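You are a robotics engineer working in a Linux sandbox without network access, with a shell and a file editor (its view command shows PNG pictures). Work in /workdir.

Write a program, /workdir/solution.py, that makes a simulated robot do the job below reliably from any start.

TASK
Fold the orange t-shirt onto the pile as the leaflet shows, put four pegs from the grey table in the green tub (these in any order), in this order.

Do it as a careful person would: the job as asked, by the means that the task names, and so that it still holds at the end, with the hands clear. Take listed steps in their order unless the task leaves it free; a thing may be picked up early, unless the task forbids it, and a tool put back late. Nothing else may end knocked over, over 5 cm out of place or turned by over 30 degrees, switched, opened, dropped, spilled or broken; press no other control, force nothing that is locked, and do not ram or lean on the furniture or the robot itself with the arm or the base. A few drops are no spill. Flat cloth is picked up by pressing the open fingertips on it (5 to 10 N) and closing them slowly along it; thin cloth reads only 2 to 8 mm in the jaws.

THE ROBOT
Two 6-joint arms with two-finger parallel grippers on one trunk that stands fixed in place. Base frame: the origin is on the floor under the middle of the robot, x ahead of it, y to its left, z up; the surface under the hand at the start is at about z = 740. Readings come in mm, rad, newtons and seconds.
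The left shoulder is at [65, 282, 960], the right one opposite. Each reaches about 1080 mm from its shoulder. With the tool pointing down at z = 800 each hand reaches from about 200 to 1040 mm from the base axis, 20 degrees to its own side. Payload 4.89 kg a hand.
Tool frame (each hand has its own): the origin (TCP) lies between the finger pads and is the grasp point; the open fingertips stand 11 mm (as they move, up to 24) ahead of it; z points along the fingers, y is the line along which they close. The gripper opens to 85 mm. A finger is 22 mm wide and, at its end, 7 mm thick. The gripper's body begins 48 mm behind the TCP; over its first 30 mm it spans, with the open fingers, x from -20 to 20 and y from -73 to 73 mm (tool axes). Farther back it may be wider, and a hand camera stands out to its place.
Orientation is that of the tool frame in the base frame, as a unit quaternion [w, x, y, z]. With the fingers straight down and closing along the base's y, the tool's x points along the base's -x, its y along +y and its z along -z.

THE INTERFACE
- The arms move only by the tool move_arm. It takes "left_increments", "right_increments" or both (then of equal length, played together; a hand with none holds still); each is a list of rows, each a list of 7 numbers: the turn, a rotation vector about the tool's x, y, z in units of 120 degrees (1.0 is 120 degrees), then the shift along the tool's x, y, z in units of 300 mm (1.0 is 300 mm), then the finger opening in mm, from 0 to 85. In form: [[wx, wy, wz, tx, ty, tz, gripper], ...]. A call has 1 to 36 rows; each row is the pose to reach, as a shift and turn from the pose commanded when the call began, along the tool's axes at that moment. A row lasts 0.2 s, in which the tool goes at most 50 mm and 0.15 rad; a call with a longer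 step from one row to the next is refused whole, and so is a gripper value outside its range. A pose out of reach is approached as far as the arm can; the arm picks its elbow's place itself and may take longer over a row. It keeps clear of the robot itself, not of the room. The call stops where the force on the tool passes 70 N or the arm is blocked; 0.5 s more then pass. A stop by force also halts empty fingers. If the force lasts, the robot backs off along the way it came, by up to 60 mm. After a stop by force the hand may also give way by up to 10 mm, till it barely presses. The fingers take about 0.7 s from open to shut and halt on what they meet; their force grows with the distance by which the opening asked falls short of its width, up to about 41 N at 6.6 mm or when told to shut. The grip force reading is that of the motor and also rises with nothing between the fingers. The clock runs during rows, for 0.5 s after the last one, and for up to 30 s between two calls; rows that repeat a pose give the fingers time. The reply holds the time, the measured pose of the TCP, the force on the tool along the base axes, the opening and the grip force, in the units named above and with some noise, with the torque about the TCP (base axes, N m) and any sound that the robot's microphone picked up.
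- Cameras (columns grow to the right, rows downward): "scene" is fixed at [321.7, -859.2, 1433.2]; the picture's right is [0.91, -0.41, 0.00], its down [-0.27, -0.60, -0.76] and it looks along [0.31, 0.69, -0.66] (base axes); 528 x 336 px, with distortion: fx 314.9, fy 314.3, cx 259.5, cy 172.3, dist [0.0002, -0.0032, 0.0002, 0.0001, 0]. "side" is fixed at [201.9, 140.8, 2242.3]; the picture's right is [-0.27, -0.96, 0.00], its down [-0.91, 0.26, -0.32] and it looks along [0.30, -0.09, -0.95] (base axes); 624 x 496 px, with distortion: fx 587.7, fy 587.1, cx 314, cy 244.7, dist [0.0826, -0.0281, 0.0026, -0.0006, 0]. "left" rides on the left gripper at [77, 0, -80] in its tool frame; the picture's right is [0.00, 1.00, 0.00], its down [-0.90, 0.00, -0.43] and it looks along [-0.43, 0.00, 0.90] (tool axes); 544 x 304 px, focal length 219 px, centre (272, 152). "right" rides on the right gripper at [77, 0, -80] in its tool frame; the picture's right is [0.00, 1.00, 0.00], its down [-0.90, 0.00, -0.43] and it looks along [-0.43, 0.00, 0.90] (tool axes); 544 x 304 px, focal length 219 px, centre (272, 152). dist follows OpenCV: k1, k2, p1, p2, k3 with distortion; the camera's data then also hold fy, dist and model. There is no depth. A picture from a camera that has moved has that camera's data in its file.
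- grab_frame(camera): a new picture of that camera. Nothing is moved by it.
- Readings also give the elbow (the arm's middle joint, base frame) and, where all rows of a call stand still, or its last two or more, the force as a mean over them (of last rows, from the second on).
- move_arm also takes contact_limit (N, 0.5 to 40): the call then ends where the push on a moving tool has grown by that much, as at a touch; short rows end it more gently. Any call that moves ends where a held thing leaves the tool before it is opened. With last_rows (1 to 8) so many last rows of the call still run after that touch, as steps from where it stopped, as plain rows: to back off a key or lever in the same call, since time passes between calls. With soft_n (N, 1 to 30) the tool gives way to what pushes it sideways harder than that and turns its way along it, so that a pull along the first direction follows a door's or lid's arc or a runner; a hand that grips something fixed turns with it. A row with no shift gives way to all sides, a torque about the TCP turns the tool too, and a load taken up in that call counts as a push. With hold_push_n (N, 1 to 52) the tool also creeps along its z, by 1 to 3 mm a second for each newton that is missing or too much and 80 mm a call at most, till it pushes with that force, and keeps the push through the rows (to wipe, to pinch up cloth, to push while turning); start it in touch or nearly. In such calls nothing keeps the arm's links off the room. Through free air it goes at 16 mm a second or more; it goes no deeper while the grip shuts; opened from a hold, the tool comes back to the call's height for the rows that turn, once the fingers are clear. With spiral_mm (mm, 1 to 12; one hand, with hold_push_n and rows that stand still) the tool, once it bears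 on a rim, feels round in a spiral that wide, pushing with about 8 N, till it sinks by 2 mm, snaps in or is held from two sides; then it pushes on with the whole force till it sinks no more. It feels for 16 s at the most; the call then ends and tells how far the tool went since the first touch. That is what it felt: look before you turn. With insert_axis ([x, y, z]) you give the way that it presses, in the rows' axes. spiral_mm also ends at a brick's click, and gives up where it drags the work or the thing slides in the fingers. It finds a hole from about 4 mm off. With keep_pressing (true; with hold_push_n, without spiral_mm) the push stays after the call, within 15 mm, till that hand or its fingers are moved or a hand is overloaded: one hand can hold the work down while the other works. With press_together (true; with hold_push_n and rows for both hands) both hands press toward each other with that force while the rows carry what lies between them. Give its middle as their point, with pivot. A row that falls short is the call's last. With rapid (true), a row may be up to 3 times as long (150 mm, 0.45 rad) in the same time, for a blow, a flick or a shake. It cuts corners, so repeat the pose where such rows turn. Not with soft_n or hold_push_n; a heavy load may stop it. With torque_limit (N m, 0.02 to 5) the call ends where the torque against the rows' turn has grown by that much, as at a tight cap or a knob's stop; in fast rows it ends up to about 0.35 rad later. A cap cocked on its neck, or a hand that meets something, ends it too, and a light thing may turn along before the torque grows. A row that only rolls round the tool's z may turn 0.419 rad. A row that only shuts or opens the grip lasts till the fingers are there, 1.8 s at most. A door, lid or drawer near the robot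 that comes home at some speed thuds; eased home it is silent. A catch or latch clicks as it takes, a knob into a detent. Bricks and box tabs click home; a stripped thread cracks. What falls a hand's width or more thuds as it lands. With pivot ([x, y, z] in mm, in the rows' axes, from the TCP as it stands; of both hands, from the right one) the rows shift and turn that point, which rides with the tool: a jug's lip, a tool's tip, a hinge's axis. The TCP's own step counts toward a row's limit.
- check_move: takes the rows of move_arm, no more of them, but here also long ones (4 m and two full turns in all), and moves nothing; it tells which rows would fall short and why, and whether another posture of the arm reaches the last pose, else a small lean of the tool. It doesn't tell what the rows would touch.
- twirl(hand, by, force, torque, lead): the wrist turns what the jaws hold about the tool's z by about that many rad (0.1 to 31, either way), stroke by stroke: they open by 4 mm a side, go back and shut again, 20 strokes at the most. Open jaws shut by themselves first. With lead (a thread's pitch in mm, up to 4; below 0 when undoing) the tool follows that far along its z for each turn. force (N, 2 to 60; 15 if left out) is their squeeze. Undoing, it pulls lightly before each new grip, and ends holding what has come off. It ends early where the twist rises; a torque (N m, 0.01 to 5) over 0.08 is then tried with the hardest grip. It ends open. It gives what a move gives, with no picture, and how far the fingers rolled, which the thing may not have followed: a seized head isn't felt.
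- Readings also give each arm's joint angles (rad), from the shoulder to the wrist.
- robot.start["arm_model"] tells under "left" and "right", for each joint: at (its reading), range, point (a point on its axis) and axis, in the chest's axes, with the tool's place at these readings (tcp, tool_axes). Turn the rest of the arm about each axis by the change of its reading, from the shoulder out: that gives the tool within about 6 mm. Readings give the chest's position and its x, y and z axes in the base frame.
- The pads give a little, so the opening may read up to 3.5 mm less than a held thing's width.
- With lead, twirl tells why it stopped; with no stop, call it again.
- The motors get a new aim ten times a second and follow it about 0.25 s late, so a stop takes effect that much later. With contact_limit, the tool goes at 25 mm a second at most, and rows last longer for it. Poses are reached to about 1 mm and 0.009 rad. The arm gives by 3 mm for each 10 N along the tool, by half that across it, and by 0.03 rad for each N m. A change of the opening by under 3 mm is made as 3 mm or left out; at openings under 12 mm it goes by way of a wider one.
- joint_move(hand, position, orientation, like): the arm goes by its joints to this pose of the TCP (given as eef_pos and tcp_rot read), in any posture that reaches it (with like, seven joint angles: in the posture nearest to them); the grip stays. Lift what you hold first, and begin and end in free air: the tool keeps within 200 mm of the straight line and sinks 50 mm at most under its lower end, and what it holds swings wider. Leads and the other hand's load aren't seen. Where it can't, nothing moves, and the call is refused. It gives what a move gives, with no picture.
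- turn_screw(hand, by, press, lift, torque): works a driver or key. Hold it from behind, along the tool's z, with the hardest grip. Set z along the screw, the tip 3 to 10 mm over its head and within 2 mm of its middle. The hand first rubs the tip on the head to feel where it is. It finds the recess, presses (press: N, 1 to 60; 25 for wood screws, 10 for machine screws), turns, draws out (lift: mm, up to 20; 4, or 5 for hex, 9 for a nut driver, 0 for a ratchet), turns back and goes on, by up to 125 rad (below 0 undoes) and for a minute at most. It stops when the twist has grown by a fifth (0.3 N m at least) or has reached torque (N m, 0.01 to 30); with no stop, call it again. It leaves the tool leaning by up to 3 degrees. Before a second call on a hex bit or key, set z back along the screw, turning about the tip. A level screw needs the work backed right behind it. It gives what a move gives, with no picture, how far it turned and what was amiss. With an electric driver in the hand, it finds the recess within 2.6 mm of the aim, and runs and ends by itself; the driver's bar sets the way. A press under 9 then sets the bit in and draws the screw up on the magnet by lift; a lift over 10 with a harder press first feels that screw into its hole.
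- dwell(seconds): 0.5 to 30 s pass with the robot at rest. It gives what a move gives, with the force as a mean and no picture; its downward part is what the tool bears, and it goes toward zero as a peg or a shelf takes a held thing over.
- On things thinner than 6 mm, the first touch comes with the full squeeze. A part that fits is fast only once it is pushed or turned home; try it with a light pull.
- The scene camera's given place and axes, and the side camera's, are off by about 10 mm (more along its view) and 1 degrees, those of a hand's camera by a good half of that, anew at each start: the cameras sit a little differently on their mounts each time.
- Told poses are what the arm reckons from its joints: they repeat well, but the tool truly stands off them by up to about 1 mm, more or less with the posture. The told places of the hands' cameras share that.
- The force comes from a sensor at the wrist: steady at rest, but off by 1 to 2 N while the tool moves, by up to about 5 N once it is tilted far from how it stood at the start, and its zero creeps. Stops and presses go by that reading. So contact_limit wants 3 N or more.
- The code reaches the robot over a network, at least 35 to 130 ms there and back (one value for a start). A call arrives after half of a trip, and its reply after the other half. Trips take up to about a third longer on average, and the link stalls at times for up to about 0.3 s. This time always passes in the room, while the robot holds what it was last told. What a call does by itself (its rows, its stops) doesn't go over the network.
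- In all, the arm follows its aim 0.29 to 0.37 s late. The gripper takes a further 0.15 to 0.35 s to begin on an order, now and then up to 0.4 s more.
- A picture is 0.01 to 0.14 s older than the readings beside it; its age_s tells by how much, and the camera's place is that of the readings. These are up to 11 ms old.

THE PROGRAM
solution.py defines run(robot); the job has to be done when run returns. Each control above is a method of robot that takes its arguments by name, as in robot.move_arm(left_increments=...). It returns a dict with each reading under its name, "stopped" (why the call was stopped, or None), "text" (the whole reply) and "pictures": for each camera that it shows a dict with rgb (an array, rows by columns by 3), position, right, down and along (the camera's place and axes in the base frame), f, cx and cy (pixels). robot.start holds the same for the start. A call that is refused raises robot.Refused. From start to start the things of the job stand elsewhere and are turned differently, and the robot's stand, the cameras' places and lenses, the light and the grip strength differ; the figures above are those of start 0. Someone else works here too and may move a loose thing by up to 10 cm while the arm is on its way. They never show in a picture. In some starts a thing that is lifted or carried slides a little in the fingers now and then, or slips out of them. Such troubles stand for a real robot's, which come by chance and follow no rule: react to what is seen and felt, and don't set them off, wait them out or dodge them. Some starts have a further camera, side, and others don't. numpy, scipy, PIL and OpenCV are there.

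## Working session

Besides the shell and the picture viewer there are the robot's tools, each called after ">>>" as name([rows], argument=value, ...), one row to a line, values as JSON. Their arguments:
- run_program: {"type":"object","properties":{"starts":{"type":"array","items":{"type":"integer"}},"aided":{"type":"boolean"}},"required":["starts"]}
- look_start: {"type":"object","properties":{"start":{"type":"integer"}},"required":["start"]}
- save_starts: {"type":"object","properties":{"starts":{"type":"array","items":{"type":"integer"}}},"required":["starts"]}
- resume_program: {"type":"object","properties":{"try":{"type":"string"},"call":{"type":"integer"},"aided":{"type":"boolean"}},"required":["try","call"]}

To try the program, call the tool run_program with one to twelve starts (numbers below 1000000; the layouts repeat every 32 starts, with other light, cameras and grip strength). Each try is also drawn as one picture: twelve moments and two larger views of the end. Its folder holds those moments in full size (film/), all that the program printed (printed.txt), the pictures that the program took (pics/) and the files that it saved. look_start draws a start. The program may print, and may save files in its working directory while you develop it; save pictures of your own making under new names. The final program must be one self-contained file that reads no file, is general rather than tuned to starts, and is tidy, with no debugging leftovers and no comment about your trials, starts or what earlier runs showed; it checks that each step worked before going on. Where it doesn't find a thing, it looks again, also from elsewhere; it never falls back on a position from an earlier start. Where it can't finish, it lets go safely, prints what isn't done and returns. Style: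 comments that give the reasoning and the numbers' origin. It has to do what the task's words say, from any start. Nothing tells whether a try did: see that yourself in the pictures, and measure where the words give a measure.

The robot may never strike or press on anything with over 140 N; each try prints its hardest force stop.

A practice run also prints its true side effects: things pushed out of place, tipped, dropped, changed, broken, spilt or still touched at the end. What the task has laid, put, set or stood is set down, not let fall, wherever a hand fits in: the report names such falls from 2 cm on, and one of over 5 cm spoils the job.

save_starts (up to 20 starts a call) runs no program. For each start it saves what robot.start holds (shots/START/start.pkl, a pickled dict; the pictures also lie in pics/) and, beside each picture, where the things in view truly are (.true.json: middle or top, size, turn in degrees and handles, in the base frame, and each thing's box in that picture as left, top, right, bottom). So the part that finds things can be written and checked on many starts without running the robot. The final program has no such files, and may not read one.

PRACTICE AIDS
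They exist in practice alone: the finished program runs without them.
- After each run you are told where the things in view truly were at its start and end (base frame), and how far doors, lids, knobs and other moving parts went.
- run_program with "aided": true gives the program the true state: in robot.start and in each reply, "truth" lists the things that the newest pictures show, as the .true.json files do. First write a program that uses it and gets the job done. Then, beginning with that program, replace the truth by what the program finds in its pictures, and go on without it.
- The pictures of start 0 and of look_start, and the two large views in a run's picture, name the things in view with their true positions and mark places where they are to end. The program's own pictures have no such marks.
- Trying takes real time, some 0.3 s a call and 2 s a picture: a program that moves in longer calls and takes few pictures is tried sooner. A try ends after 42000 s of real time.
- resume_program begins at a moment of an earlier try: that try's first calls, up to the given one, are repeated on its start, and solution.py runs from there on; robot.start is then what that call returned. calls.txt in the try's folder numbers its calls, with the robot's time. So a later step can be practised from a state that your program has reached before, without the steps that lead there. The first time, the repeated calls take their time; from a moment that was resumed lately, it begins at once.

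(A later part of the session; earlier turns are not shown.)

```bash
cd /workdir; cat src/c_arms.py src/d_place.py
```

```text
# ---------------------------------------------------------------------------------------- arms

# The arms are kept this far apart: the robot halts them at up to 10 mm in `arm_shape`'s terms.
APART = 22


class Pose(namedtuple("Pose", "place axes opening")):
    """Place of the TCP, tool axes (as columns) and the opening asked."""

    @property
    def tip(self):
        return self.place + self.axes[:, 2] * fingertip(self.opening)

    @property
    def droop(self):
        """How far the fingertips' lowest corner is under their middle."""
        return 11 * abs(self.axes[2, 0]) + (self.opening / 2 + 7) * abs(self.axes[2, 1])


def pose_at(tip, axes, opening=0.0):
    return Pose(tip - axes[:, 2] * fingertip(opening), axes, opening)


def upright(hand, closing, lean=0.0):
    """Tool axes with the fingers down, closing along `closing`; the wrist leans that way by `lean`.

    The camera goes toward the robot and the hand's own side, away from the other hand; this also
    keeps the last joint within its range.
    """
    y = closing if np.cross(UP, closing) @ vec(-1, 0.6 * SIDE[hand], 0) > 0 else -closing
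    return turn(np.cross(UP, closing), lean) @ np.c_[np.cross(UP, y), y, -UP]


def shoulder(hand):
    return vec(60, 420 * SIDE[hand], 960)


def nearer_hand(frame):
    return min(HANDS, key=lambda hand: np.linalg.norm(shoulder(hand) - frame.origin))


def arm_plane(hand, pose):
    """The wrist's middle, the point before it that the arm has to reach, and the directions
    ahead and to the left of the arm's upright plane. The lengths are those of `arm_model`."""
    wrist = pose.place - 242 * pose.axes[:, 2]
    way = wrist - shoulder(hand)
    aside = np.degrees(np.arcsin(134 / max(134, np.hypot(*way[:2]))))
    ahead, left, _ = turn(UP, heading(way) + SIDE[hand] * aside).T
    return wrist, wrist - 100 * unit(np.cross(pose.axes[:, 2], left)), ahead, left


def spare_reach(hand, pose):
    """How far the arm is from being stretched out (817 mm) or folded onto itself (165 mm), less
    a margin. It also has to stay 90 mm ahead of its first axis, or that would have to whirl."""
    _, knuckle, ahead, _ = arm_plane(hand, pose)
    out, up = (knuckle - shoulder(hand)) @ np.c_[ahead, UP]
    return min(802 - np.hypot(out, up), np.hypot(out, up) - 172, out - 90)


def tilt(pose):
    return np.degrees(np.arccos(min(1, -pose.axes[2, 2])))


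def arm_shape(hand, pose):
    """The arm as rows of balls: their middles and radii."""
    wrist, knuckle, ahead, left = arm_plane(hand, pose)
    base, out, (x, y, z) = shoulder(hand), SIDE[hand] * left, pose.axes.T
    far, high = (knuckle - base) @ np.c_[ahead, UP]
    span = np.clip(np.hypot(far, high), 40, 816)
    rise = np.arctan2(high, far) + np.arccos((425 ** 2 + span ** 2 - 392 ** 2) / (850 * span))
    elbow, tcp = base + 425 * (ahead * np.cos(rise) + UP * np.sin(rise)), pose.place
    links = [(base - 158 * out - 25 * ahead, base - 158 * out + 25 * ahead, 66),
             (base - 150 * out, elbow - 150 * out, 60), (elbow - 160 * out, elbow - 20 * out, 62),
             (elbow - 7 * out, knuckle + 127 * out, 42),
             (knuckle + 150 * out, knuckle + 120 * out, 56), (knuckle + 120 * out, knuckle, 44),
             (knuckle + 0.28 * (knuckle - wrist), wrist, 42), (wrist - 31 * z, tcp - 100 * z, 42),
             (tcp - 80 * z, tcp - 85 * z + 77 * x, 24)]
    for s in (y, -y):
        pad = s * (pose.opening / 2 + 3)
        links += [(pose.tip + pad - 8 * z, tcp + pad - 20 * z, 9),
                  (tcp + pad + 6 * s - 28 * z, tcp + 50 * s - 68 * z, 16)]
    starts, ends, radii = (np.array(column) for column in zip(*links))
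    middles = starts + (ends - starts) * np.linspace(0, 1, 10)[:, None, None]
    return middles.reshape(-1, 3), np.tile(radii, 10)


def gap(poses):
    """The least distance between the two arms."""
    (p, r), (q, s) = (arm_shape(hand, poses[hand]) for hand in HANDS)
    return (cdist(p, q) - r[:, None] - s).min()


def clearance(room, hand, pose):
    """The least distance between an arm and the points of `room`; 40 mm if it is more. Shut jaws
    are taken to hold a peg, which lies level and stands out by up to 70 mm."""
    middles, radii = arm_shape(hand, pose)
    if pose.opening == 0:
        peg = pose.tip + unit(np.cross(UP, pose.axes[:, 1])) * np.linspace(-62, 62, 11)[:, None]
        middles, radii = np.vstack([middles, peg]), np.r_[radii, [9] * len(peg)]
    return min(40, (room.query(middles, distance_upper_bound=100)[0] - radii).min())


def shortfalls(poses, others, apart=APART):
    """How far the poses (hand: pose) are out of reach, and how far the arms are too close to each
    other. A hand without a pose is as in `others`, if it is there."""
    both = {**others, **poses}
    margins = [spare_reach(*item) for item in poses.items()]
    return np.minimum(0, margins + [0.4 * (gap(both) - apart) if len(both) == 2 else 0])


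def eased(goals, others, apart=APART):
    """The goals, leaned about their fingertips as little as it takes to have no shortfalls."""

    def leaned(x):
        leans = Rotation.from_rotvec(np.c_[x.reshape(-1, 2), np.zeros(len(goals))], degrees=True)
        return {hand: pose_at(pose.tip, lean @ pose.axes, pose.opening)
                for (hand, pose), lean in zip(goals.items(), leans.as_matrix())}

    def faults(x):
        return np.r_[x / 10, shortfalls(leaned(x), others, apart)]

    if not shortfalls(goals, others, apart).any():
        return goals
    # The search starts from the poses as asked or from upright ones, whichever is less amiss.
    righted = np.degrees([np.cross(UP, pose.axes[:, 2])[:2] for pose in goals.values()]).ravel()
    x = min(0 * righted, righted, key=lambda x: np.linalg.norm(faults(x)))
    return leaned(least_squares(faults, x, max_nfev=40, ftol=1e-3).x)


def steps(start, ways, speed=240, apart=APART):
    """Rows (hand: pose) that lead the hands from `start` through their ways' poses together.
    The poses are eased, unless `apart` is None."""
    rows = []
    for poses in zip(*ways.values()):
        goals = eased(dict(zip(ways, poses)), start, apart) if apart else dict(zip(ways, poses))
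        legs = {hand: (start[hand], goal, Rotation.from_matrix(start[hand].axes.T @ goal.axes))
                for hand, goal in goals.items()}
        # A row lasts 0.2 s and may turn by 0.15 rad.
        count = int(1 + max(max(np.linalg.norm(q.place - p.place) / (0.2 * speed),
                                twist.magnitude() / 0.147) for p, q, twist in legs.values()))
        for f in np.arange(1, count + 1) / count:
            rows.append({hand: Pose(p.place + (q.place - p.place) * f,
                                    p.axes @ Rotation.from_rotvec(twist.as_rotvec() * f).as_matrix(),
                                    p.opening + (q.opening - p.opening) * f)
                         for hand, (p, q, twist) in legs.items()})
        start = {**start, **goals}
    return rows


class Arms:
    """Moves the hands by poses in the base frame and takes their cameras' pictures."""

    def __init__(self, robot):
        self.robot, self.reply = robot, robot.start
        self.pose = {hand: self.measured(hand, 85.0) for hand in HANDS}
        self.mounts = {hand: np.zeros(6) for hand in HANDS}

    def measured(self, hand, opening):
        w, x, y, z = self.reply[hand + "_tcp_rot"]
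        axes = Rotation.from_quat([x, y, z, w]).as_matrix()
        return Pose(vec(*self.reply[hand + "_eef_pos"]), axes, opening)

    def width(self, hand):
        return self.reply[hand + "_grip_width"]

    def increment(self, hand, pose):
        place, axes, _ = self.pose[hand]
        twist = Rotation.from_matrix(axes.T @ pose.axes).as_rotvec() / np.radians(120)
        return np.r_[twist, (pose.place - place) @ axes / 300, np.clip(pose.opening, 0, 85)].tolist()

    def go(self, ways, speed=240, apart=APART, **options):
        """Leads each hand through its list of poses. Only a call that feels may end elsewhere."""
        feels = "hold_push_n" in options or "contact_limit" in options
        rows = steps(self.pose, ways, speed, apart)
        for part in np.array_split(rows, -(-len(rows) // 36)):
            self.reply = self.robot.move_arm(**options, **{
                hand + "_increments": [self.increment(hand, row[hand]) for row in part]
                for hand in ways})
            self.pose.update(part[-1])
            now = {hand: self.measured(hand, self.pose[hand].opening) for hand in ways}
            off = [max(np.linalg.norm(now[h].place - row[h].place) for h in ways) for row in rows]
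            short = any(np.linalg.norm(now[h].place - self.pose[h].place) > 10 for h in ways)
            if feels or short or self.reply["stopped"]:
                self.pose.update(now)
                if "other arm" in self.reply["text"] and apart and apart < 50:
                    # The rest of the way is gone with the arms leaned farther apart.
                    rest = {hand: [row[hand] for row in rows[np.argmin(off):]] for hand in ways}
                    return self.go(rest, speed, apart + 15, **options)
                if not feels:
                    raise Trouble(f"a move ended early ({self.reply['stopped'] or 'fell short'})")

    def view(self, hand):
        """A picture from a hand that rests in free air. What it read there is where it was told
        to be, so this also mends the reckoning after a touch."""
        self.pose[hand] = self.pose[hand]._replace(place=vec(*self.reply[hand + "_eef_pos"]))
        picture = self.robot.grab_frame(camera=hand)["pictures"][hand]
        return View(picture, min(self.width(hand), 85), self.mounts[hand])

    def travel(self, goals, room, height, vias=()):
        """Takes hands to their goals with the fingertips at least `height` above the table.

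        Of the ways tried (hands together or in turn, straight or by one of `vias`, low or over
        everything) it takes the shortest that keeps clear of the other arm and of `room`.
        """

        def way(hand, z, via):
            start, goal = self.pose[hand], goals[hand]
            first, last = (level(pose.tip, max(z, pose.tip[2] - TABLE)) for pose in (start, goal))
            middle = (first + last) / 2 if via is None else level(via, z)
            half = Rotation.from_matrix([start.axes, goal.axes]).mean().as_matrix()
            return [pose_at(first, start.axes, start.opening), pose_at(middle, half, goal.opening),
                    pose_at(last, goal.axes, goal.opening), goal]

        def margin(poses, moving):
            return min(2 * gap(poses) - 20, *(clearance(room, h, poses[h]) for h in moving),
                       *(10 * (spare_reach(h, poses[h]) + 5) for h in moving))

        def rate(plan, limit):
            """Each row costs 1, and steeply more where less than 20 mm are to spare."""
            poses, cost, closest = self.pose, 0, np.inf
            for ways in plan:
                for row in steps(poses, ways):
                    poses = {**poses, **row}
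                    spare = margin(poses, row)
                    cost, closest = cost + 1 + max(0, 5 - spare / 4) ** 3, min(closest, spare)
                    if cost >= limit:
                        return np.inf, closest
            return cost, closest

        goals, best, least, closest = eased(goals, self.pose), None, np.inf, -np.inf
        for z, via in product((height, LEAFLET_TOP + 50), (None, *vias)):
            together = {hand: way(hand, z, via) for hand in goals}
            in_turn = [{hand: together[hand]} for hand in goals]
            for plan in [[together], in_turn, in_turn[::-1]][:2 * len(goals) - 1]:
                if closest < 20:
                    cost, spare = rate(plan, least)
                    if cost < least:
                        best, least, closest = plan, cost, spare
        # The balls are some 10 mm fatter than the arm, and a tight place may always be left.
        if closest < min(0, margin(self.pose, goals)) - 12:
            raise Trouble("no free way for the arm")
        for ways in best:
            self.go(ways)


# ----------------------------------------------------------------------------------- workplace

class Workplace:
    """The arms, and where the things were last seen."""

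    def __init__(self, robot):
        self.robot, self.arms = robot, Arms(robot)
        # `front` is at the middle of the shirt's near edge, with u away from the robot.
        self.front = self.shirt = self.pile = self.tub = self.leaflet = None
        self.pegs, self.pile_top, self.farthest = [], PILE_TOP, 0

    def room(self, *more, pegs=True):
        """All that the arms must keep off, as a tree of points."""
        parts = [vec(0, 0, 0), *more] + [block(PEG, peg, PEG_TOP) for peg in self.pegs if pegs]
        if self.pile:
            parts.append(block(PILE * 1.08, self.pile, self.pile_top))
        if self.tub:
            parts.append(block(TUB, self.tub, TUB_TOP))
        if self.leaflet:
            # The stand is a solid wedge, so that no way leads through it.
            depth, b, z = np.mgrid[0:1:14j, -1:1:43j, 0:LEAFLET_TOP:28j].reshape(3, -1)
            a = LEAFLET_SLOPE * z + depth * LEAFLET_DEPTH * (1 - z / LEAFLET_TOP)
            parts.append(self.leaflet.at(a, b * (LEAFLET_HALF + 5), z))
            # A screen stands behind the table: little is known to be free past the last thing.
            self.farthest = max(self.farthest, np.vstack(parts)[:, 0].max())
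            screen = Frame((self.farthest + 20, 0), 0)
            parts.append(screen.at(0, *np.mgrid[-999:999:20, 0:700:20].reshape(2, -1)))
        return cKDTree(np.vstack(parts))

    def travel(self, goals, height=110):
        self.arms.travel(goals, self.room(), height)

    def stand_by(self, *hands):
        """Takes hands out of the way, each to its own side."""
        self.travel({hand: pose_at(self.front.at(150, SIDE[hand] * 380, 220),
                                   upright(hand, self.front.v), 60) for hand in hands})

    def look(self, frame, *places, hands=HANDS):
        """Pictures from the camera places (a, b, z, yaw) in `frame`, which the right hand mirrors.

        The hands tilt back by 12 degrees, so that the cameras look more nearly straight down.
        """
        views = []
        for a, b, z, yaw in places:
            goals = {}
            for hand in hands:
                axes = turn(UP, frame.yaw + SIDE[hand] * yaw) @ turn(vec(0, 1, 0), 180 + 12)
                tcp = frame.at(a, SIDE[hand] * b, z) - axes @ CAMERA
                goals[hand] = Pose(tcp, axes, 85)
            self.travel(goals)
            views += [self.arms.view(hand) for hand in hands]
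        return views

    def find_shirt(self):
        """Finds the spread shirt, and sets the hands' cameras right by it."""
        views = [View(picture, 85 if camera in HANDS else None)
                 for camera, picture in self.robot.start["pictures"].items()]
        for _ in range(3):
            found = [patch for view in views for patch in patches([view], "orange", 1.5, 3)]
            middle = max(found, key=len).mean(0) if found else vec(600, 0, TABLE)
            views = self.look(Frame(middle, 0), (-90, 200, 480, 0))
            shirt, share = find_outline(views, "orange", SHIRT, 1.5)
            if share > 0.45:
                break
        else:
            raise Trouble("no spread orange t-shirt is to be seen")
        self.front = shirt.moved(SHIRT_LENGTH, 0, 180)
        if abs(self.front.yaw) > 45:
            raise Trouble("the shirt's hem is not toward the robot")
        views = self.look(self.front, (130, 200, 480, 0), (200, 240, 340, -90), (30, 170, 260, -45))
        self.shirt, self.arms.mounts = calibrate(list(zip(HANDS * 3, views)), shirt)
        self.front = self.shirt.moved(SHIRT_LENGTH, 0, 180)

    def look_round(self, shift=0):
        """Finds pile, tub, leaflet and pegs. With `shift` the cameras stand elsewhere."""
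        places = [(80, 420), (290, 420), (500, 420), (450, 140)]
        views = self.look(self.front, *[(a - shift, b - shift, 470, 0) for a, b in places])
        pile, share = find_outline(views[:4], "blue", PILE, PILE_TOP - 8)
        self.pile = pile if share > 0.5 else self.pile
        tub, share = find_outline(views, "green", TUB, TUB_TOP)
        self.tub = tub if share > 0.5 else self.tub
        self.leaflet = find_leaflet(views[-2:], self.front.moved(SHIRT_LENGTH)) or self.leaflet
        # Of each peg the sighting from the nearest camera is kept.
        sightings = [(np.linalg.norm(peg.origin - view.place), peg)
                     for view in views for peg in find_pegs(view)]
        self.pegs = []
        for _, peg in sorted(sightings, key=lambda sighting: sighting[0]):
            in_tub = self.tub and depth_in(TUB, self.tub, peg.origin[None])[0] > 0
            if not in_tub and all(np.linalg.norm(peg.origin - p.origin) > 18 for p in self.pegs):
                self.pegs.append(peg)

    def find_things(self):
        for shift in (0, 60, -40):
            self.look_round(shift)
            if self.pile and self.tub and self.leaflet:
                return
        raise Trouble("the pile, the green tub or the leaflet is not to be seen")

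    def see_shirt(self, outline, z, least=0.55):
        """Fits an outline to the shirt, looking from elsewhere if less than the share `least` of
        its rim fits. Gives the views."""
        half = outline[:, 0].max() / 2
        middle = Frame(self.shirt.at(half, 0), self.front.yaw)
        for place in ((-90, 170, 200 + 1.3 * half, 0), (-130, 200, 480, -20)):
            views = self.look(middle, place)
            frame, share = fit_outline(views, "orange", outline, self.shirt, z)
            if share <= least:
                frame, share = find_outline(views, "orange", outline, z, [self.shirt.yaw])
            if share > least:
                self.shirt = frame
                return views
        raise Trouble("the shirt has not the shape that it should have now")

    def let_go(self):
        """Lowers what a hand still holds till it touches, opens, and draws the hands up."""
        arms = self.arms
        for hand in HANDS:
            pose = arms.pose[hand]
            if pose.opening < 1.5 < arms.width(hand):
                low = pose_at(level(pose.tip, 3), pose.axes)
                arms.go({hand: [low]}, contact_limit=5)
            pose = arms.pose[hand]._replace(opening=max(pose.opening, 30))
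            high = level(pose.tip, max(150, pose.tip[2] - TABLE))
            arms.go({hand: [pose] * 3 + [pose_at(high, pose.axes, pose.opening)]})
```

```bash
cd /workdir; cat src/e_shirt.py
```

```text
# --------------------------------------------------------------------------------------- shirt

# A place on the cloth's edge, and the level direction that leads off the cloth there.
Spot = namedtuple("Spot", "point out")
# A pinch: the inner finger stands `depth` within the edge, and the outer one, set just outside,
# sweeps the edge up to it. The thicker the cloth, the more the hand leans to the outer finger,
# which has to reach the table. `least` is the width that tells cloth from empty jaws.
Pinch = namedtuple("Pinch", "depth opening lean least")
# The hanging packet is set down this far past the pile's middle, so 40 mm past its edge.
TOUCH_DOWN = 155
SHEET, LAYERS, BUNDLE = Pinch(28, 32, 3, 1.5), Pinch(28, 34, 5, 2.0), Pinch(30, 42, 12, 4.0)


def on_edge(views, point, out, span=30):
    """The spot where the shirt is seen to end along `out`, near `point`; unseen, `point` itself."""
    return Spot(point + out * np.nan_to_num(edge_offset(views, point, out, span)), out)


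def pinch_poses(spots, pinch, others):
    """The poses from which the pinches start, with the lowest corner 1 mm above the table.

    Where reach or the other arm calls for a lean, it goes mostly about the line of closing, as
    both fingers then still touch. A lean that lifts the outer finger counts most.
    """

    def leaned(x):
        poses = {}
        for (hand, (point, out)), (aside, more) in zip(spots.items(), x.reshape(-1, 2)):
            axes = turn(out, aside) @ upright(hand, out, pinch.lean + more)
            tip = level(point + out * (pinch.opening / 2 - pinch.depth), 1)
            pose = pose_at(tip, axes, pinch.opening)
            poses[hand] = pose._replace(place=pose.place + UP * pose.droop)
        return poses

    def amiss(x):
        poses = leaned(x)
        shut = {hand: closing(pose, spots[hand].out, 0) for hand, pose in poses.items()}
        return np.minimum(shortfalls(poses, others), shortfalls(shut, others))

    def faults(x):
        return np.r_[x[::2] / 10, np.maximum(x[1::2] / 6, -x[1::2] / 3), amiss(x)]

    x = least_squares(faults, np.zeros(2 * len(spots)), max_nfev=60).x
    if amiss(x).min() < -5:
        raise Trouble("the shirt's edge is out of reach")
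    return leaned(x)


def closing(pose, out, opening):
    """The pose at a smaller opening, with the inner finger where it was and the lower one too."""
    y, half = outward(pose, out), (pose.opening - opening) / 2
    return pose_at(pose.tip - half * vec(y[0], y[1], abs(y[2])), pose.axes, opening)


def backed(pose, distance):
    return pose._replace(place=pose.place - distance * pose.axes[:, 2])


def take_hold(work, spots, pinch, z=1.5, find_edge=HANDS):
    """Pinches the cloth at each hand's spot, whose edge lies z high. Gives the points held."""
    arms, held = work.arms, {}
    for attempt in range(4):
        todo = {hand: spot for hand, spot in spots.items() if hand not in held}
        down = pinch_poses(todo, pinch, arms.pose)
        work.travel({hand: backed(pose, 55) for hand, pose in down.items()}, 55 if attempt else 90)
        for hand, (point, out) in todo.items():
            view = arms.view(hand)
            if hand in find_edge:
                off = edge_offset([view], level(point, z), out, 25)
                if np.isnan(off):
                    raise Miss("the shirt's edge is not where it was")
                # After a miss the fingers take a little more, then a little less.
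                todo[hand] = Spot(point + out * (off + (0, -3, 3, -6)[attempt]), out)
        down = pinch_poses(todo, pinch, arms.pose)
        arms.go({hand: [backed(pose, 30), backed(pose, 8), pose] for hand, pose in down.items()},
                apart=None)
        openings = pinch.opening * np.r_[1, 1, np.linspace(1, 0, 9)[1:], 0, 0]
        arms.go({hand: [closing(pose, todo[hand].out, opening) for opening in openings]
                 for hand, pose in down.items()}, apart=None, hold_push_n=7)
        held.update({hand: spot.point - spot.out * pinch.depth for hand, spot in todo.items()
                     if arms.width(hand) >= pinch.least})
        if len(held) == len(spots):
            return held
        arms.go({hand: [pose, backed(pose, 30)] for hand, pose in down.items() if hand not in held},
                apart=None)
    if held:
        release(work, {hand: spots[hand].out for hand in held})
    raise Miss("the cloth won't be pinched")


def outward(pose, out):
    return pose.axes[:, 1] * np.sign(pose.axes[:, 1] @ out)


def release(work, outs, opening=36):
    """Lets the cloth go: the finger on its side stays put while the other one opens, then the
    hand rises off the edge and rights itself."""
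    ways = {}
    for hand, out in outs.items():
        pose = work.arms.pose[hand]
        y = outward(pose, out)
        shift, slant = (y + 2 * UP * max(0, -y[2])) * opening / 2, np.degrees(np.arcsin(-y[2]))
        ways[hand] = [Pose(pose.place + shift * f, pose.axes, opening) for f in (0.1, 0.3, 0.6, 1)]
        for z in (8, 18, 30, 45, 60, 75, 90):
            axes = turn(np.cross(UP, out), -np.clip(slant, 0, 0.22 * z)) @ pose.axes
            ways[hand].append(pose_at(pose.tip + shift + UP * z + out * min(z, 25), axes, opening))
    work.arms.go(ways)


def stroke_off(work, hand, frame, opening=30):
    """Lets the thick fold go. The hand first rises out of it, as a finger that is drawn along
    while it presses can snag. Then it strokes out the dent at the height of the packet's top,
    toward the robot, and makes way to its own side."""
    pose, out = work.arms.pose[hand], -frame.u
    y = outward(pose, out)
    shift = (y + 1.4 * UP * max(0, -y[2])) * opening / 2
    way = [Pose(pose.place + shift * f, pose.axes, opening) for f in (0.1, 0.3, 0.6, 1)]
    for run, aside, z in ((0, 0, 8), (0, 0, 18), (0, 0, 25), (0, 0, 12), (8, 0, 10), (16, 0, 10),
                          (24, 0, 10), (32, 0, 10), (40, 0, 12), (45, 0, 25), (45, 5, 50),
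                          (35, 40, 80), (0, 110, 90)):
        tip = pose.tip + shift + out * run + frame.v * SIDE[hand] * aside + UP * z
        way.append(pose_at(tip, pose.axes, opening))
    work.arms.go({hand: way})


def plan_landing(work):
    """How far to the left to lay the turned shirt, and how to lean the hands sideways on the way.

    The sleeves come between pile and tub, and get up to the 40 mm of room that a hand needs. The
    swing reaches some 120 mm past the shirt's near edge, where a shoulder may be in the way;
    leaning the hand inward turns that shoulder back.
    """
    front, things = work.front, work.room().data
    things = things[(things[:, 2] == TABLE) & (front.local(things)[:, 0] < SHIRT_LENGTH)]
    swing = np.mgrid[-120:0:4j, -190:190:20j, 100:300:5j].reshape(3, -1)
    room = {b: -depth_in(SHIRT, front.moved(-8, b), things).max() for b in range(-100, 101, 5)}

    def merit(plan):
        b, lean = plan
        way, spare = cKDTree(front.moved(0, b).at(*swing)), 5
        for hand, side in SIDE.items():
            axes = turn(front.u, lean) @ upright(hand, front.u)
            pose = pose_at(front.at(208, b + side * 145, 230), axes)
            spare = min(spare, clearance(way, hand, pose))
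        return min(40, room[b]) + spare - 0.05 * abs(b) - 0.3 * abs(lean)

    return max(product(room, range(-30, 31, 10)), key=merit)


def spread(work, spots):
    """Lifts the shirt by its hem till it hangs free, swings it toward the robot and draws it out
    again over its front, which pulls it smooth. The hem ends at the far side."""
    front, (shift, aside) = work.front, plan_landing(work)
    held = take_hold(work, spots, SHEET)

    def carry(*path, **options):
        ways = {hand: [] for hand in HANDS}
        for (a, z, lean, share), hand in product(path, HANDS):
            from_neck, across, _ = work.shirt.local(held[hand])
            b = np.interp(share, (0, 1), (front.local(held[hand])[1], SIDE[hand] * abs(across) + shift))
            axes = turn(front.v, lean) @ turn(front.u, 0 if lean else aside * share) @ upright(hand, spots[hand].out)
            ways[hand].append(pose_at(front.at(a - SHIRT_LENGTH + from_neck, b, z), axes))
        work.arms.go(ways, **options)

    hem = front.local(work.shirt.at(SHIRT_LENGTH, 0))[0]
    carry(((hem + 386) / 2, 200, 0, 0), (358, 370, 0, 0.5), (358, 475, 0, 1))
    # The swing is brisk, so that the sleeves fly out instead of being trodden under.
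    carry((8, 475, 0, 1), (228, 230, 0, 1), speed=640, rapid=True)
    carry((228, 230, 0, 1), (390, 35, 15, 1), (430, 6, 20, 1))
    release(work, {hand: spot.out if abs(spot.out @ front.u) < 0.7 else front.u
                   for hand, spot in spots.items()})
    work.shirt = front.moved(-8, shift)


def turn_face_down(work, _):
    """Step 1, by the hem's corners."""
    hem, spots = work.shirt.moved(SHIRT_LENGTH, 0, 180), {}
    for hand, side in SIDE.items():
        # Close to its shoulder a hand has to lean outward, and then takes the corner's other edge.
        spots[hand] = Spot(hem.at(0, side * (SHIRT_HALF - 13)), -hem.u)
        if spare_reach(hand, pose_at(spots[hand].point, upright(hand, hem.u))) < -50:
            spots[hand] = Spot(hem.at(20, side * SHIRT_HALF), side * hem.v)
    spread(work, spots)


def shake_out(work, views):
    """Spreads the turned shirt again if it doesn't lie flat; tells whether it did so.

    Flat, its outline is all plain orange. A turned-up cuff takes up to 20 square cm of that and
    does no harm; a turned-over sleeve, a pleat or the chest print take over 50.
    """
    shirt = work.shirt
    grid = shirt.at(np.arange(0, SHIRT_LENGTH, 10)[:, None], np.arange(-260, 260, 10), 2)
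    inside = depth_in(SHIRT, shirt, grid.reshape(-1, 3)) > 10
    if np.sum(inside & (seen(views, "orange", grid).ravel() < 0.5)) < 25:
        return False
    spots = {}
    for hand, side in SIDE.items():
        flank = on_edge(views, shirt.at(SHIRT_LENGTH - 70, side * SHIRT_HALF, 2), side * shirt.v, 50)
        spots[hand] = on_edge(views, flank.point + 50 * shirt.u - 18 * flank.out, shirt.u, 50)
    spread(work, spots)
    return True


def sleeve_spot(work, views, side, hand):
    """Where to pinch a sleeve, and whether that is on its edge.

    Best is the cuff, near the sleeve's tip. Where the hand has no room there, or has to lean so
    that its outer finger is in the air, it goes down the cuff, to the upper edge, or farther in.
    """
    shirt = work.shirt
    tip, end = (shirt.at(a, side * b, 1.5) for a, b in (SLEEVE_TIP, CUFF_END))
    down, room = unit(end - tip), work.room()
    out = np.cross(UP, down) * side
    if np.isnan(edge_offset(views, tip + 30 * down, out, 30)):
        # The sleeve is turned over, so it is taken at the fold that makes its outer edge.
        tip, down, out = shirt.at(85, side * 205, 3), shirt.u, side * shirt.v
    else:
        tip = on_edge(views, tip - 30 * out, -down).point + 30 * out
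    tip = on_edge(views, tip + 30 * down, out, 50).point - 30 * down
    choices = [(Spot(tip + down * along, out), True) for along in (13, 30, 50, 70)]
    choices += [(Spot(tip - out * along, -down), True) for along in (14, 25)]
    choices += [(Spot(tip + down * along - out * inset, out), False)
                for inset, along in product((20, 40, 60), (13, 30, 50))]
    for spot, at_edge in choices:
        pose = pinch_poses({hand: spot}, SHEET, {})[hand]
        if clearance(room, hand, pose) > 2 and outward(pose, spot.out)[2] < 0.04:
            return spot, at_edge
    raise Trouble("a hand can't get at the sleeve")


def flap_way(shirt, side, hand, held, out):
    """The arc on which a held point goes over the fold line, and `out` as it ends up.

    The arc is flatter than a half circle, lest the shirt be lifted. The hand turns with the edge
    and leans by 40 degrees to lay it down. The fold's bend takes up some 10 mm of cloth, less
    what the thick shoulder end spreads later on.
    """
    a, b, _ = shirt.local(held)
    line = PILE_HALF + np.interp(a, (100, 375), (2, 5))
    radius, swing = side * b - line, 2 * side * np.degrees(np.arcsin(out @ shirt.u))
    laid = out - 2 * shirt.v * (out @ shirt.v)
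    way = []
    for f in np.linspace(0, 1, 11)[1:]:
        tip = shirt.at(a, side * (line + radius * np.cos(np.pi * f)),
                       2 + 0.8 * radius * np.sin(np.pi * f) + 11 * f)
        axes = turn(np.cross(UP, laid), 40 * f) @ turn(UP, swing * f) @ upright(hand, out)
        way.append(pose_at(tip, axes))
    return way, laid


def fold_side(work, views, side):
    """Steps 2 and 3: the hand of that side takes the flank near the hem, the other the sleeve."""
    shirt = work.shirt
    far, near = HANDS[::side]
    flank = on_edge(views, shirt.at(SHIRT_LENGTH - 58, side * SHIRT_HALF, 1.5), side * shirt.v)
    sleeve, at_edge = sleeve_spot(work, views, side, near)
    spots = {near: sleeve, far: flank}
    held = take_hold(work, spots, SHEET, find_edge=HANDS if at_edge else [far])
    arcs = {hand: flap_way(shirt, side, hand, held[hand], spots[hand].out) for hand in HANDS}
    work.arms.go({hand: way for hand, (way, _) in arcs.items()}, speed=200)
    release(work, {hand: laid for hand, (_, laid) in arcs.items()})


def end_spots(work, views, a, b, z):
    """Two spots, b to either side of the middle, on the shirt's far edge, which is near `a`."""
    return {hand: on_edge(views, work.shirt.at(a, side * b, z), work.shirt.u)
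            for hand, side in SIDE.items()}


def fold_hem(work, views):
    """Step 4, first half: the hem goes up to the collar."""
    shirt = work.shirt
    held = take_hold(work, end_spots(work, views, SHIRT_LENGTH, 68, 4), LAYERS, 4)
    ways = {hand: [] for hand in HANDS}
    for f, hand in product(np.linspace(0, 1, 13)[1:], HANDS):
        # The bend takes up cloth: the fold's outside comes 7 mm short of the arc's middle.
        a, b, _ = shirt.local(held[hand])
        middle = PILE_LENGTH + COLLAR_TIP + 7 + 3
        tip = shirt.at(middle + (a - middle) * np.cos(np.pi * f), b,
                       2 + 0.7 * (a - middle) * np.sin(np.pi * f) + 14 * f)
        ways[hand].append(pose_at(tip, upright(hand, shirt.u, -35 * f)))
    work.arms.go(ways, speed=220)
    release(work, {hand: -shirt.u for hand in HANDS})


def see_pile(work):
    for place in ((-70, 0, 340, 0), (-110, -60, 480, 0)):
        views = work.look(work.pile, place, hands=[nearer_hand(work.pile)])
        pile, share = find_outline(views, "blue", PILE, PILE_TOP - 8)
        if share > 0.7:
            work.pile = pile
            return
    raise Trouble("the pile is not to be seen")


def slide_pile(work, a, b):
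    """Slides the whole pile along (a) or across (b). Two open fingertips push its lowest shirt,
    which keeps it straight; the hand leans by 25 degrees to keep off the upper ones."""
    pile, hand, distance = work.pile, nearer_hand(work.pile), np.hypot(a, b)
    way = unit(a * pile.u + b * pile.v)
    edge = pile.origin - way * ((PILE_LENGTH / 2 if a else PILE_HALF) + 10)
    axes = turn(np.cross(way, UP), 25) @ upright(hand, np.cross(UP, way))

    def behind(pushed, z=8):
        return pose_at(level(edge + way * pushed, z), axes, 85)

    work.stand_by(*(other for other in HANDS if other != hand))
    work.travel({hand: behind(-35)})
    work.arms.go({hand: [behind(distance)]}, speed=60)
    work.arms.go({hand: [behind(distance - 25), behind(distance - 50, 110)]})
    work.pile = pile.moved(a, b)


def over(hand, frame, a, b, z, lean=0):
    return pose_at(frame.at(a, b, z), upright(hand, frame.u, lean))


def push_into_reach(work):
    """The shortest push (a, b) of the pile, over free table, after which both hands get past its
    far edge without leaning too much to hold the packet."""
    pile, work.pile = work.pile, None
    things, work.pile = work.room(block(PACKET, work.shirt, 0)).data, pile
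    things = things[things[:, 2] == TABLE]

    def reached(frame):
        poses = {hand: over(hand, frame, TOUCH_DOWN, 70 * side, PILE_TOP + 220)
                 for hand, side in SIDE.items()}
        return all(spare_reach(hand, pose) > -2 and tilt(pose) < 55
                   for hand, pose in eased(poses, {}).items())

    if reached(pile):
        return vec(0, 0)
    for distance, way in product(range(10, 201, 10), (vec(-1, 0), vec(0, 1), vec(0, -1))):
        # 10 mm more make sure; 50 mm beyond that are for the hand that pushes it back.
        swept = (pile.moved(*way * d) for d in np.linspace(0, distance + 60, 4))
        if reached(pile.moved(*way * distance)) and all(
                depth_in(PILE, frame, things).max() < -10 for frame in swept):
            return way * (distance + 10)
    raise Trouble("the pile is out of reach")


def lay_on_pile(work, views):
    """Steps 4 and 5. Lifted by its fold the packet hangs collar down, its front away from the
    robot. The collar is set down past the pile's far edge and drawn on, and the fold is laid
    toward the robot: that turns the packet over and leaves it taut."""
    shirt, pile, length = work.shirt, work.pile, PILE_LENGTH + COLLAR_TIP
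    held = take_hold(work, end_spots(work, views, length, 70, 8), BUNDLE, 8)
    lifts, lays = {}, {}
    for hand in HANDS:
        a, b, _ = shirt.local(held[hand])
        lifts[hand] = [over(hand, shirt, along, b, z, lean) for along, z, lean in
                       ((170, 40, 12), (130, 130, 8), (60, 200, 0), (50, 280, 0))]
        # The packet's middle is to come over the pile's middle. As the left hand leans more, the
        # packet falls some 3 mm to that side.
        end = (length + COLLAR_TIP) / 2 - a - 4
        lays[hand] = [over(hand, pile, along, b - 3, PILE_TOP + z) for along, z in
                      ((TOUCH_DOWN, 238), (TOUCH_DOWN, 180), (60, 125), (end + 48, 55), (end, 12))]
    for hand, pose in eased({hand: way[-1] for hand, way in lays.items()}, {}).items():
        lays[hand][-1] = pose._replace(place=pose.place + UP * pose.droop)
    work.arms.go(lifts, speed=200)
    work.arms.go(lays, speed=200)
    # The hand on the pile's side goes first, as the other arm lies across its way.
    for hand in sorted(HANDS, key=lambda hand: hand != nearer_hand(pile)):
        stroke_off(work, hand, pile)
    work.pile_top = PILE_TOP + 35


def misfit_on_pile(work):
    """How far the shirt's near, far, right and left edges stand out over the pile's."""
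    work.stand_by(*HANDS)
    views = work.look(work.pile, (-70, 0, 400, 0), hands=[nearer_hand(work.pile)])
    found = [work.pile.local(patch) for patch in patches(views, "orange", PILE_TOP + 12, 1.5)]
    found = [points for points in found if np.abs(points.mean(0)[:2]).max() < PILE_HALF]
    if not found:
        raise Trouble("the shirt does not lie on the pile")
    a, b, _ = found[0].T
    return vec(-a.min(), a.max(), -b.min(), b.max()) - np.repeat([PILE_LENGTH / 2, PILE_HALF], 2)


def attempt(work, step, *shape):
    """Does a step once the shirt shows the shape that it starts from; after a miss, anew."""
    for _ in range(2):
        try:
            return step(work, work.see_shirt(*shape))
        except Miss as miss:
            print(f"Looking again, because {miss}.")
    return step(work, work.see_shirt(*shape))


def fold_shirt(work):
    attempt(work, turn_face_down, SHIRT, 1.5)
    for _ in range(2):
        if not attempt(work, shake_out, SHIRT, 1.5, 0.3):
            break
    attempt(work, partial(fold_side, side=1), SHIRT, 1.5)
    attempt(work, partial(fold_side, side=-1), outline_of(OPEN_SIDE, FOLDED_SIDE), 4, 0.45)
    attempt(work, fold_hem, STRIP, 4)
    # It takes both hands to lay the packet without a pleat, so a far pile is fetched nearer for
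    # the while. The shirt can't be dragged into place instead: the one under it would go along.
    see_pile(work)
    home = work.pile
    for _ in range(3):
        push = push_into_reach(work)
        if push.any():
            slide_pile(work, *push)
            see_pile(work)
    attempt(work, lay_on_pile, PACKET, 10)
    misfit = misfit_on_pile(work)
    print("The shirt's edges (near, far, right, left) are off the pile's by", misfit.round(), "mm.")
    if work.pile is not home:
        for way in np.eye(2):
            push = way * work.pile.local(home.origin)[:2]
            if np.linalg.norm(push) > 15:
                slide_pile(work, *push)
        misfit_on_pile(work)
```

```bash
cd /workdir; cat src/f_pegs.py; cat dev/o_log.py dev/o_flip.py dev/build.sh
```

```text
# ---------------------------------------------------------------------------------------- pegs

# Places in the tub as (a, b, turn, height): two side by side on its floor, with room for a
# finger between them, and two across those. Farther out the knuckles would meet the rim.
TUB_PLACES = ((0, 16, 0, 3), (0, -16, 0, 3), (20, 0, 45, 19), (-20, 0, 45, 19))
PEG_OPENING = 40


def peg_grasp(work, hand, peg):
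    """The most upright pose at the peg that the arm reaches and that has room; None if none has.

    A lean along the peg costs little. A lean across it lifts one finger and counts double.
    """
    others = [block(PEG, p, PEG_TOP) for p in work.pegs if np.linalg.norm(p.origin - peg.origin) > 12]
    room, best, least = work.room(*others, pegs=False), None, np.inf
    for along, across, a in product(range(-45, 46, 5), range(-25, 26, 5), (0, 15, -15)):
        cost = abs(along) + 2 * abs(across) + 0.5 * abs(a)
        axes = turn(peg.v, along) @ upright(hand, peg.v, across)
        pose = pose_at(peg.at(a, 0, 2 + 11 * abs(axes[2, 0]) + 14 * abs(axes[2, 1])), axes, PEG_OPENING)
        if cost < least and spare_reach(hand, pose) > 4:
            margin = clearance(room, hand, pose)
            cost += 3 * max(0, 15 - margin)
            if margin > 0 and cost < least:
                best, least = pose, cost
    return best


def pick_peg(work, hand, peg):
    """Takes a peg and lifts it. Gives the pose of the grasp and the peg's frame."""
    arms = work.arms
    for _ in range(3):
        # From close above, the peg is measured again, till it is where the hand was bound for.
        grasp = peg_grasp(work, hand, peg)
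        if grasp is None:
            raise Trouble("a peg can't be reached")
        work.travel({hand: backed(grasp, 70)._replace(opening=60)})
        expected, found = peg.origin, find_pegs(arms.view(hand))
        peg = min(found, key=lambda p: np.linalg.norm(p.origin - expected), default=None)
        if peg is None or np.linalg.norm(peg.origin - expected) > 120:
            raise Trouble("a peg is not where it was")
        work.pegs = [peg] + [p for p in work.pegs if np.linalg.norm(p.origin - expected) > 12]
        if np.linalg.norm(peg.origin - expected) < 12:
            break
    grasp = peg_grasp(work, hand, peg)
    if grasp is None:
        raise Trouble("a peg can't be reached")
    arms.go({hand: [backed(grasp, 22)] * 2})
    arms.go({hand: [grasp]}, contact_limit=8)
    arms.go({hand: [arms.pose[hand]._replace(opening=0.0)] * 4})
    if not 9 < arms.width(hand) < 20:
        raise Trouble("the fingers missed a peg")
    grasp = arms.pose[hand]
    work.pegs.remove(peg)
    arms.go({hand: [backed(grasp, 45)]}, speed=150)
    return grasp, peg


def holding(hand, grasp, peg, place, z):
    """The pose that has the peg at `place` and z higher than it lay, by a turn about the upright."""
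    poses = []
    for yaw in (place.yaw - peg.yaw, place.yaw - peg.yaw + 180):
        spin = turn(UP, yaw)
        poses.append(pose_at(place.origin + spin @ (grasp.tip - peg.origin) + UP * z, spin @ grasp.axes))
    return max(poses, key=lambda pose: pose.axes[:, 0] @ vec(-1, 0.6 * SIDE[hand], 0))


def carry_peg(work, hand, goal):
    """Carries low, and round the pile: a peg that slips then falls on the table, and not far."""
    vias = [work.front.at(a, b) for a, b in product((60, 220, 380), range(-600, 601, 150))]
    work.arms.travel({hand: goal}, work.room(block(PILE * 1.2, work.pile, 130)), 80, vias)
    if work.arms.width(hand) < 9:
        raise Trouble("a peg slipped from the fingers")


def set_down(work, hand, pose):
    """Lowers the peg till it touches, at most 6 mm past `pose`, and lets it go there. If it
    touches over 25 mm too early it is on the tub's rim, and is kept."""
    arms = work.arms
    arms.go({hand: [pose._replace(place=pose.place - 6 * UP)]}, contact_limit=4)
    if arms.pose[hand].place[2] > pose.place[2] + 25:
        return False
    down = arms.pose[hand]._replace(opening=26.0)
    arms.go({hand: [down] * 4 + [pose_at(level(down.tip, 110), down.axes, 26.0)]}, speed=150)
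    return True


def pass_on(work, hand, peg):
    """Lays a peg on the free place where the shirt was, within easy reach of both hands."""
    grasp, peg = pick_peg(work, hand, peg)
    room = work.room()
    places = [Frame(work.front.at(a, b), peg.yaw + yaw)
              for a, b, yaw in product((120, 200, 280), (-100, 0, 100), range(0, 180, 45))]

    def fit(place):
        pose = holding(hand, grasp, peg, place, 25)
        straight = [pose_at(place.origin, upright(h, place.v)) for h in HANDS]
        return (min(clearance(room, hand, pose), spare_reach(hand, pose),
                    *(spare_reach(h, p) for h, p in zip(HANDS, straight))) - 0.1 * tilt(pose))

    place = max(places, key=fit)
    carry_peg(work, hand, holding(hand, grasp, peg, place, 15))
    if not set_down(work, hand, holding(hand, grasp, peg, place, 0)):
        raise Trouble("something lies where a peg was to be set down")
    work.pegs.append(place)
    work.stand_by(hand)
    return place


def put_in_tub(work, hand, peg, slot):
    grasp, peg = pick_peg(work, hand, peg)
    a, b, yaw, z = slot
    for _ in range(4):
        # The tub is measured from above the place; if it has moved, the hand follows it.
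        expected = work.tub
        carry_peg(work, hand, holding(hand, grasp, peg, expected.moved(a, b, yaw), 85))
        work.tub, share = fit_outline([work.arms.view(hand)], "green", TUB, expected, TUB_TOP)
        if share < 0.35:
            work.tub = expected
            above = work.front.moved(*work.front.local(expected.origin)[:2]).at(-40, 0, 300)
            carry_peg(work, hand, pose_at(above, upright(hand, work.front.v)))
            tub, share = find_outline([work.arms.view(hand)], "green", TUB, TUB_TOP)
            work.tub = tub if share > 0.4 else expected
        elif np.linalg.norm(work.tub.origin - expected.origin) < 15:
            place = work.tub.moved(a, b, yaw)
            work.arms.go({hand: [holding(hand, grasp, peg, place, TUB_TOP + 12)]})
            if set_down(work, hand, holding(hand, grasp, peg, place, z)):
                return
    raise Trouble("a peg can't be set down in the tub")


def move_peg(work, peg, slot):
    """The hand next to the tub puts the peg in. A peg that this hand can't take upright is first
    passed on, since a leaning hand doesn't fit into the tub."""
    filler = nearer_hand(work.tub)
    grasps = {hand: peg_grasp(work, hand, peg) for hand in HANDS}
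    leans = {hand: np.inf if grasp is None else tilt(grasp) for hand, grasp in grasps.items()}
    if leans[filler] > 8:
        hand = min(HANDS, key=leans.get)
        if hand != filler:
            work.stand_by(filler)
        peg = pass_on(work, hand, peg)
    put_in_tub(work, filler, peg, slot)


def clear_pegs(work):
    """Puts the pegs in the tub; gives how many went in. After a trouble it looks round anew."""
    count = 0
    for shift in (0, 60, 0, -40, 0, 60, 0, -40):
        work.look_round(shift)
        if count >= 4 and not work.pegs:
            break
        try:
            work.stand_by(*HANDS)
            while work.pegs:
                peg = min(work.pegs, key=lambda p: np.linalg.norm(p.origin - work.tub.origin))
                move_peg(work, peg, TUB_PLACES[min(count, 3)])
                count += 1
        except Trouble as trouble:
            print(f"Looking again, because {trouble}.")
            work.let_go()
    return count


def run(robot):
    work, left = Workplace(robot), "The shirt is not on the pile and the pegs are not in the tub"
    try:
        work.find_shirt()
        work.find_things()
        fold_shirt(work)
        left = "Not all pegs are in the tub"
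        count = clear_pegs(work)
        if count < 4 or work.pegs:
            raise Trouble(f"{count} went in and {len(work.pegs)} lie on the table")
        print("The shirt is on the pile and the pegs are in the tub.")
    except (Trouble, robot.Refused) as trouble:
        print(f"{left}: {trouble}.")
        try:
            work.let_go()
        except (Trouble, robot.Refused) as trouble:
            print(f"The hands could not be drawn clear: {trouble}.")


import traceback as _tb, time as _time
_LOG = []
def _where():
    n = [f.name for f in _tb.extract_stack() if f.filename.endswith("solution.py")]
    return ".".join(x for x in n if x not in ("run", "go", "fold_shirt", "clear_pegs", "_where", "_go", "_note", "_run", "_view"))
def _note(*a):
    with open("log.txt", "a") as f: print(*a, file=f)
_go0 = Arms.go
_N = [0, _time.time()]
def _go(self, ways, *a, **o):
    try:
        _go0(self, ways, *a, **o)
    finally:
        r = self.reply
        _note(f"{r['t']:.1f} {_time.time()-_N[1]:.0f}s", _where(), *[f"{h[0]} tip{np.round(self.pose[h].tip - vec(0,0,TABLE)).astype(int)} err{np.round(vec(*r[h+'_eef_pos'])-ways[h][-1].place,1) if ways[h][-1] else None} w{r[h+'_grip_width']} f{np.round(r[h+'_contact_force']).astype(int)}" for h in ways], r.get("stopped") or "",
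              [l for l in r.get("text", "").split("\n") if l and not l.startswith(("t:", "left_", "right_", "chest", "left joints", "right joints"))] or "")
Arms.go = _go
_view0 = Arms.view
def _view(self, hand):
    v = _view0(self, hand); _N[0] += 1; _note("   pic", _N[0], hand, _where()); return v
Arms.view = _view
_misfit0 = misfit_on_pile
def misfit_on_pile(work):
    g = work.robot.grab_frame; last = {}
    class R:
        def __getattr__(s, k): return getattr(work.robot, k)
        def grab_frame(s, **k): last["r"] = r = g(**k); return r
    work.arms.robot = R()
    try:
        m = _misfit0(work)
    finally:
        work.arms.robot = work.robot
    _note("PILE", work.pile.origin.round(1), round(work.pile.yaw, 1), "misfit", m.round())
    for t in last["r"].get("truth", []):
        if "shirt" in t["name"]: _note("TRUTH", t)
    _oblique(work)
    return m
def _oblique(work):
    try:
        work.stand_by(*HANDS)
        for hand, d in (("left", vec(0, 1, 0)),):
            axes = turn(np.cross(UP, d), 50) @ np.c_[d, np.cross(-UP, d), -UP]
            work.travel({hand: pose_at(work.pile.origin + d * 215 + UP * 45, axes, 85)}); work.arms.view(hand)
    except Trouble as t: _note("no oblique", t)


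def fold_shirt(work):
    attempt(work, turn_face_down, SHIRT, 1.5)
    print(plan_landing(work))
    work.see_shirt(SHIRT, 1.5, 0.3)
    raise Trouble("flip only")
#!/bin/bash
# usage: build.sh [overlay ...]
cd /workdir; cat src/*.py "$@" > solution.py; python -m pyflakes solution.py 2>/dev/null; python -c "import solution"
```

```bash
cd /workdir; cat dev/dryall.sh; dev/build.sh; time timeout 570 dev/dryall.sh 3 5 7 9 13 14 2>&1 | tail -40
```

```text
#!/bin/bash
cd /workdir; export OMP_NUM_THREADS=1 OPENBLAS_NUM_THREADS=1
L=${@:-$(seq 0 31)}; echo $L | tr ' ' '\n' | xargs -P2 -n2 python dev/dry.py > /tmp/dry.txt 2>&1; sort -n /tmp/dry.txt | cut -c1-330
3 112 {} shift0  []
5 113 {'reach': (-5, 'attempt.fold_hem.take_hold'), 'roll': (23, 'attempt.lay_on_pi.stroke_of')} shift0 2l-0/-1 2r6/-7  []
7 117 {'room': (2, 'put_in_tu.set_down')} shift20  []
9 113 {} shift40 Pr10  []
13 113 {} shift25 Pr15  []
14 121 {} shift0 Pl15  []
real	1m20.915s
user	2m6.973s
sys	0m1.214s
```

```bash
cd /workdir; dev/build.sh dev/o_log.py
```

```text
(no output)
```

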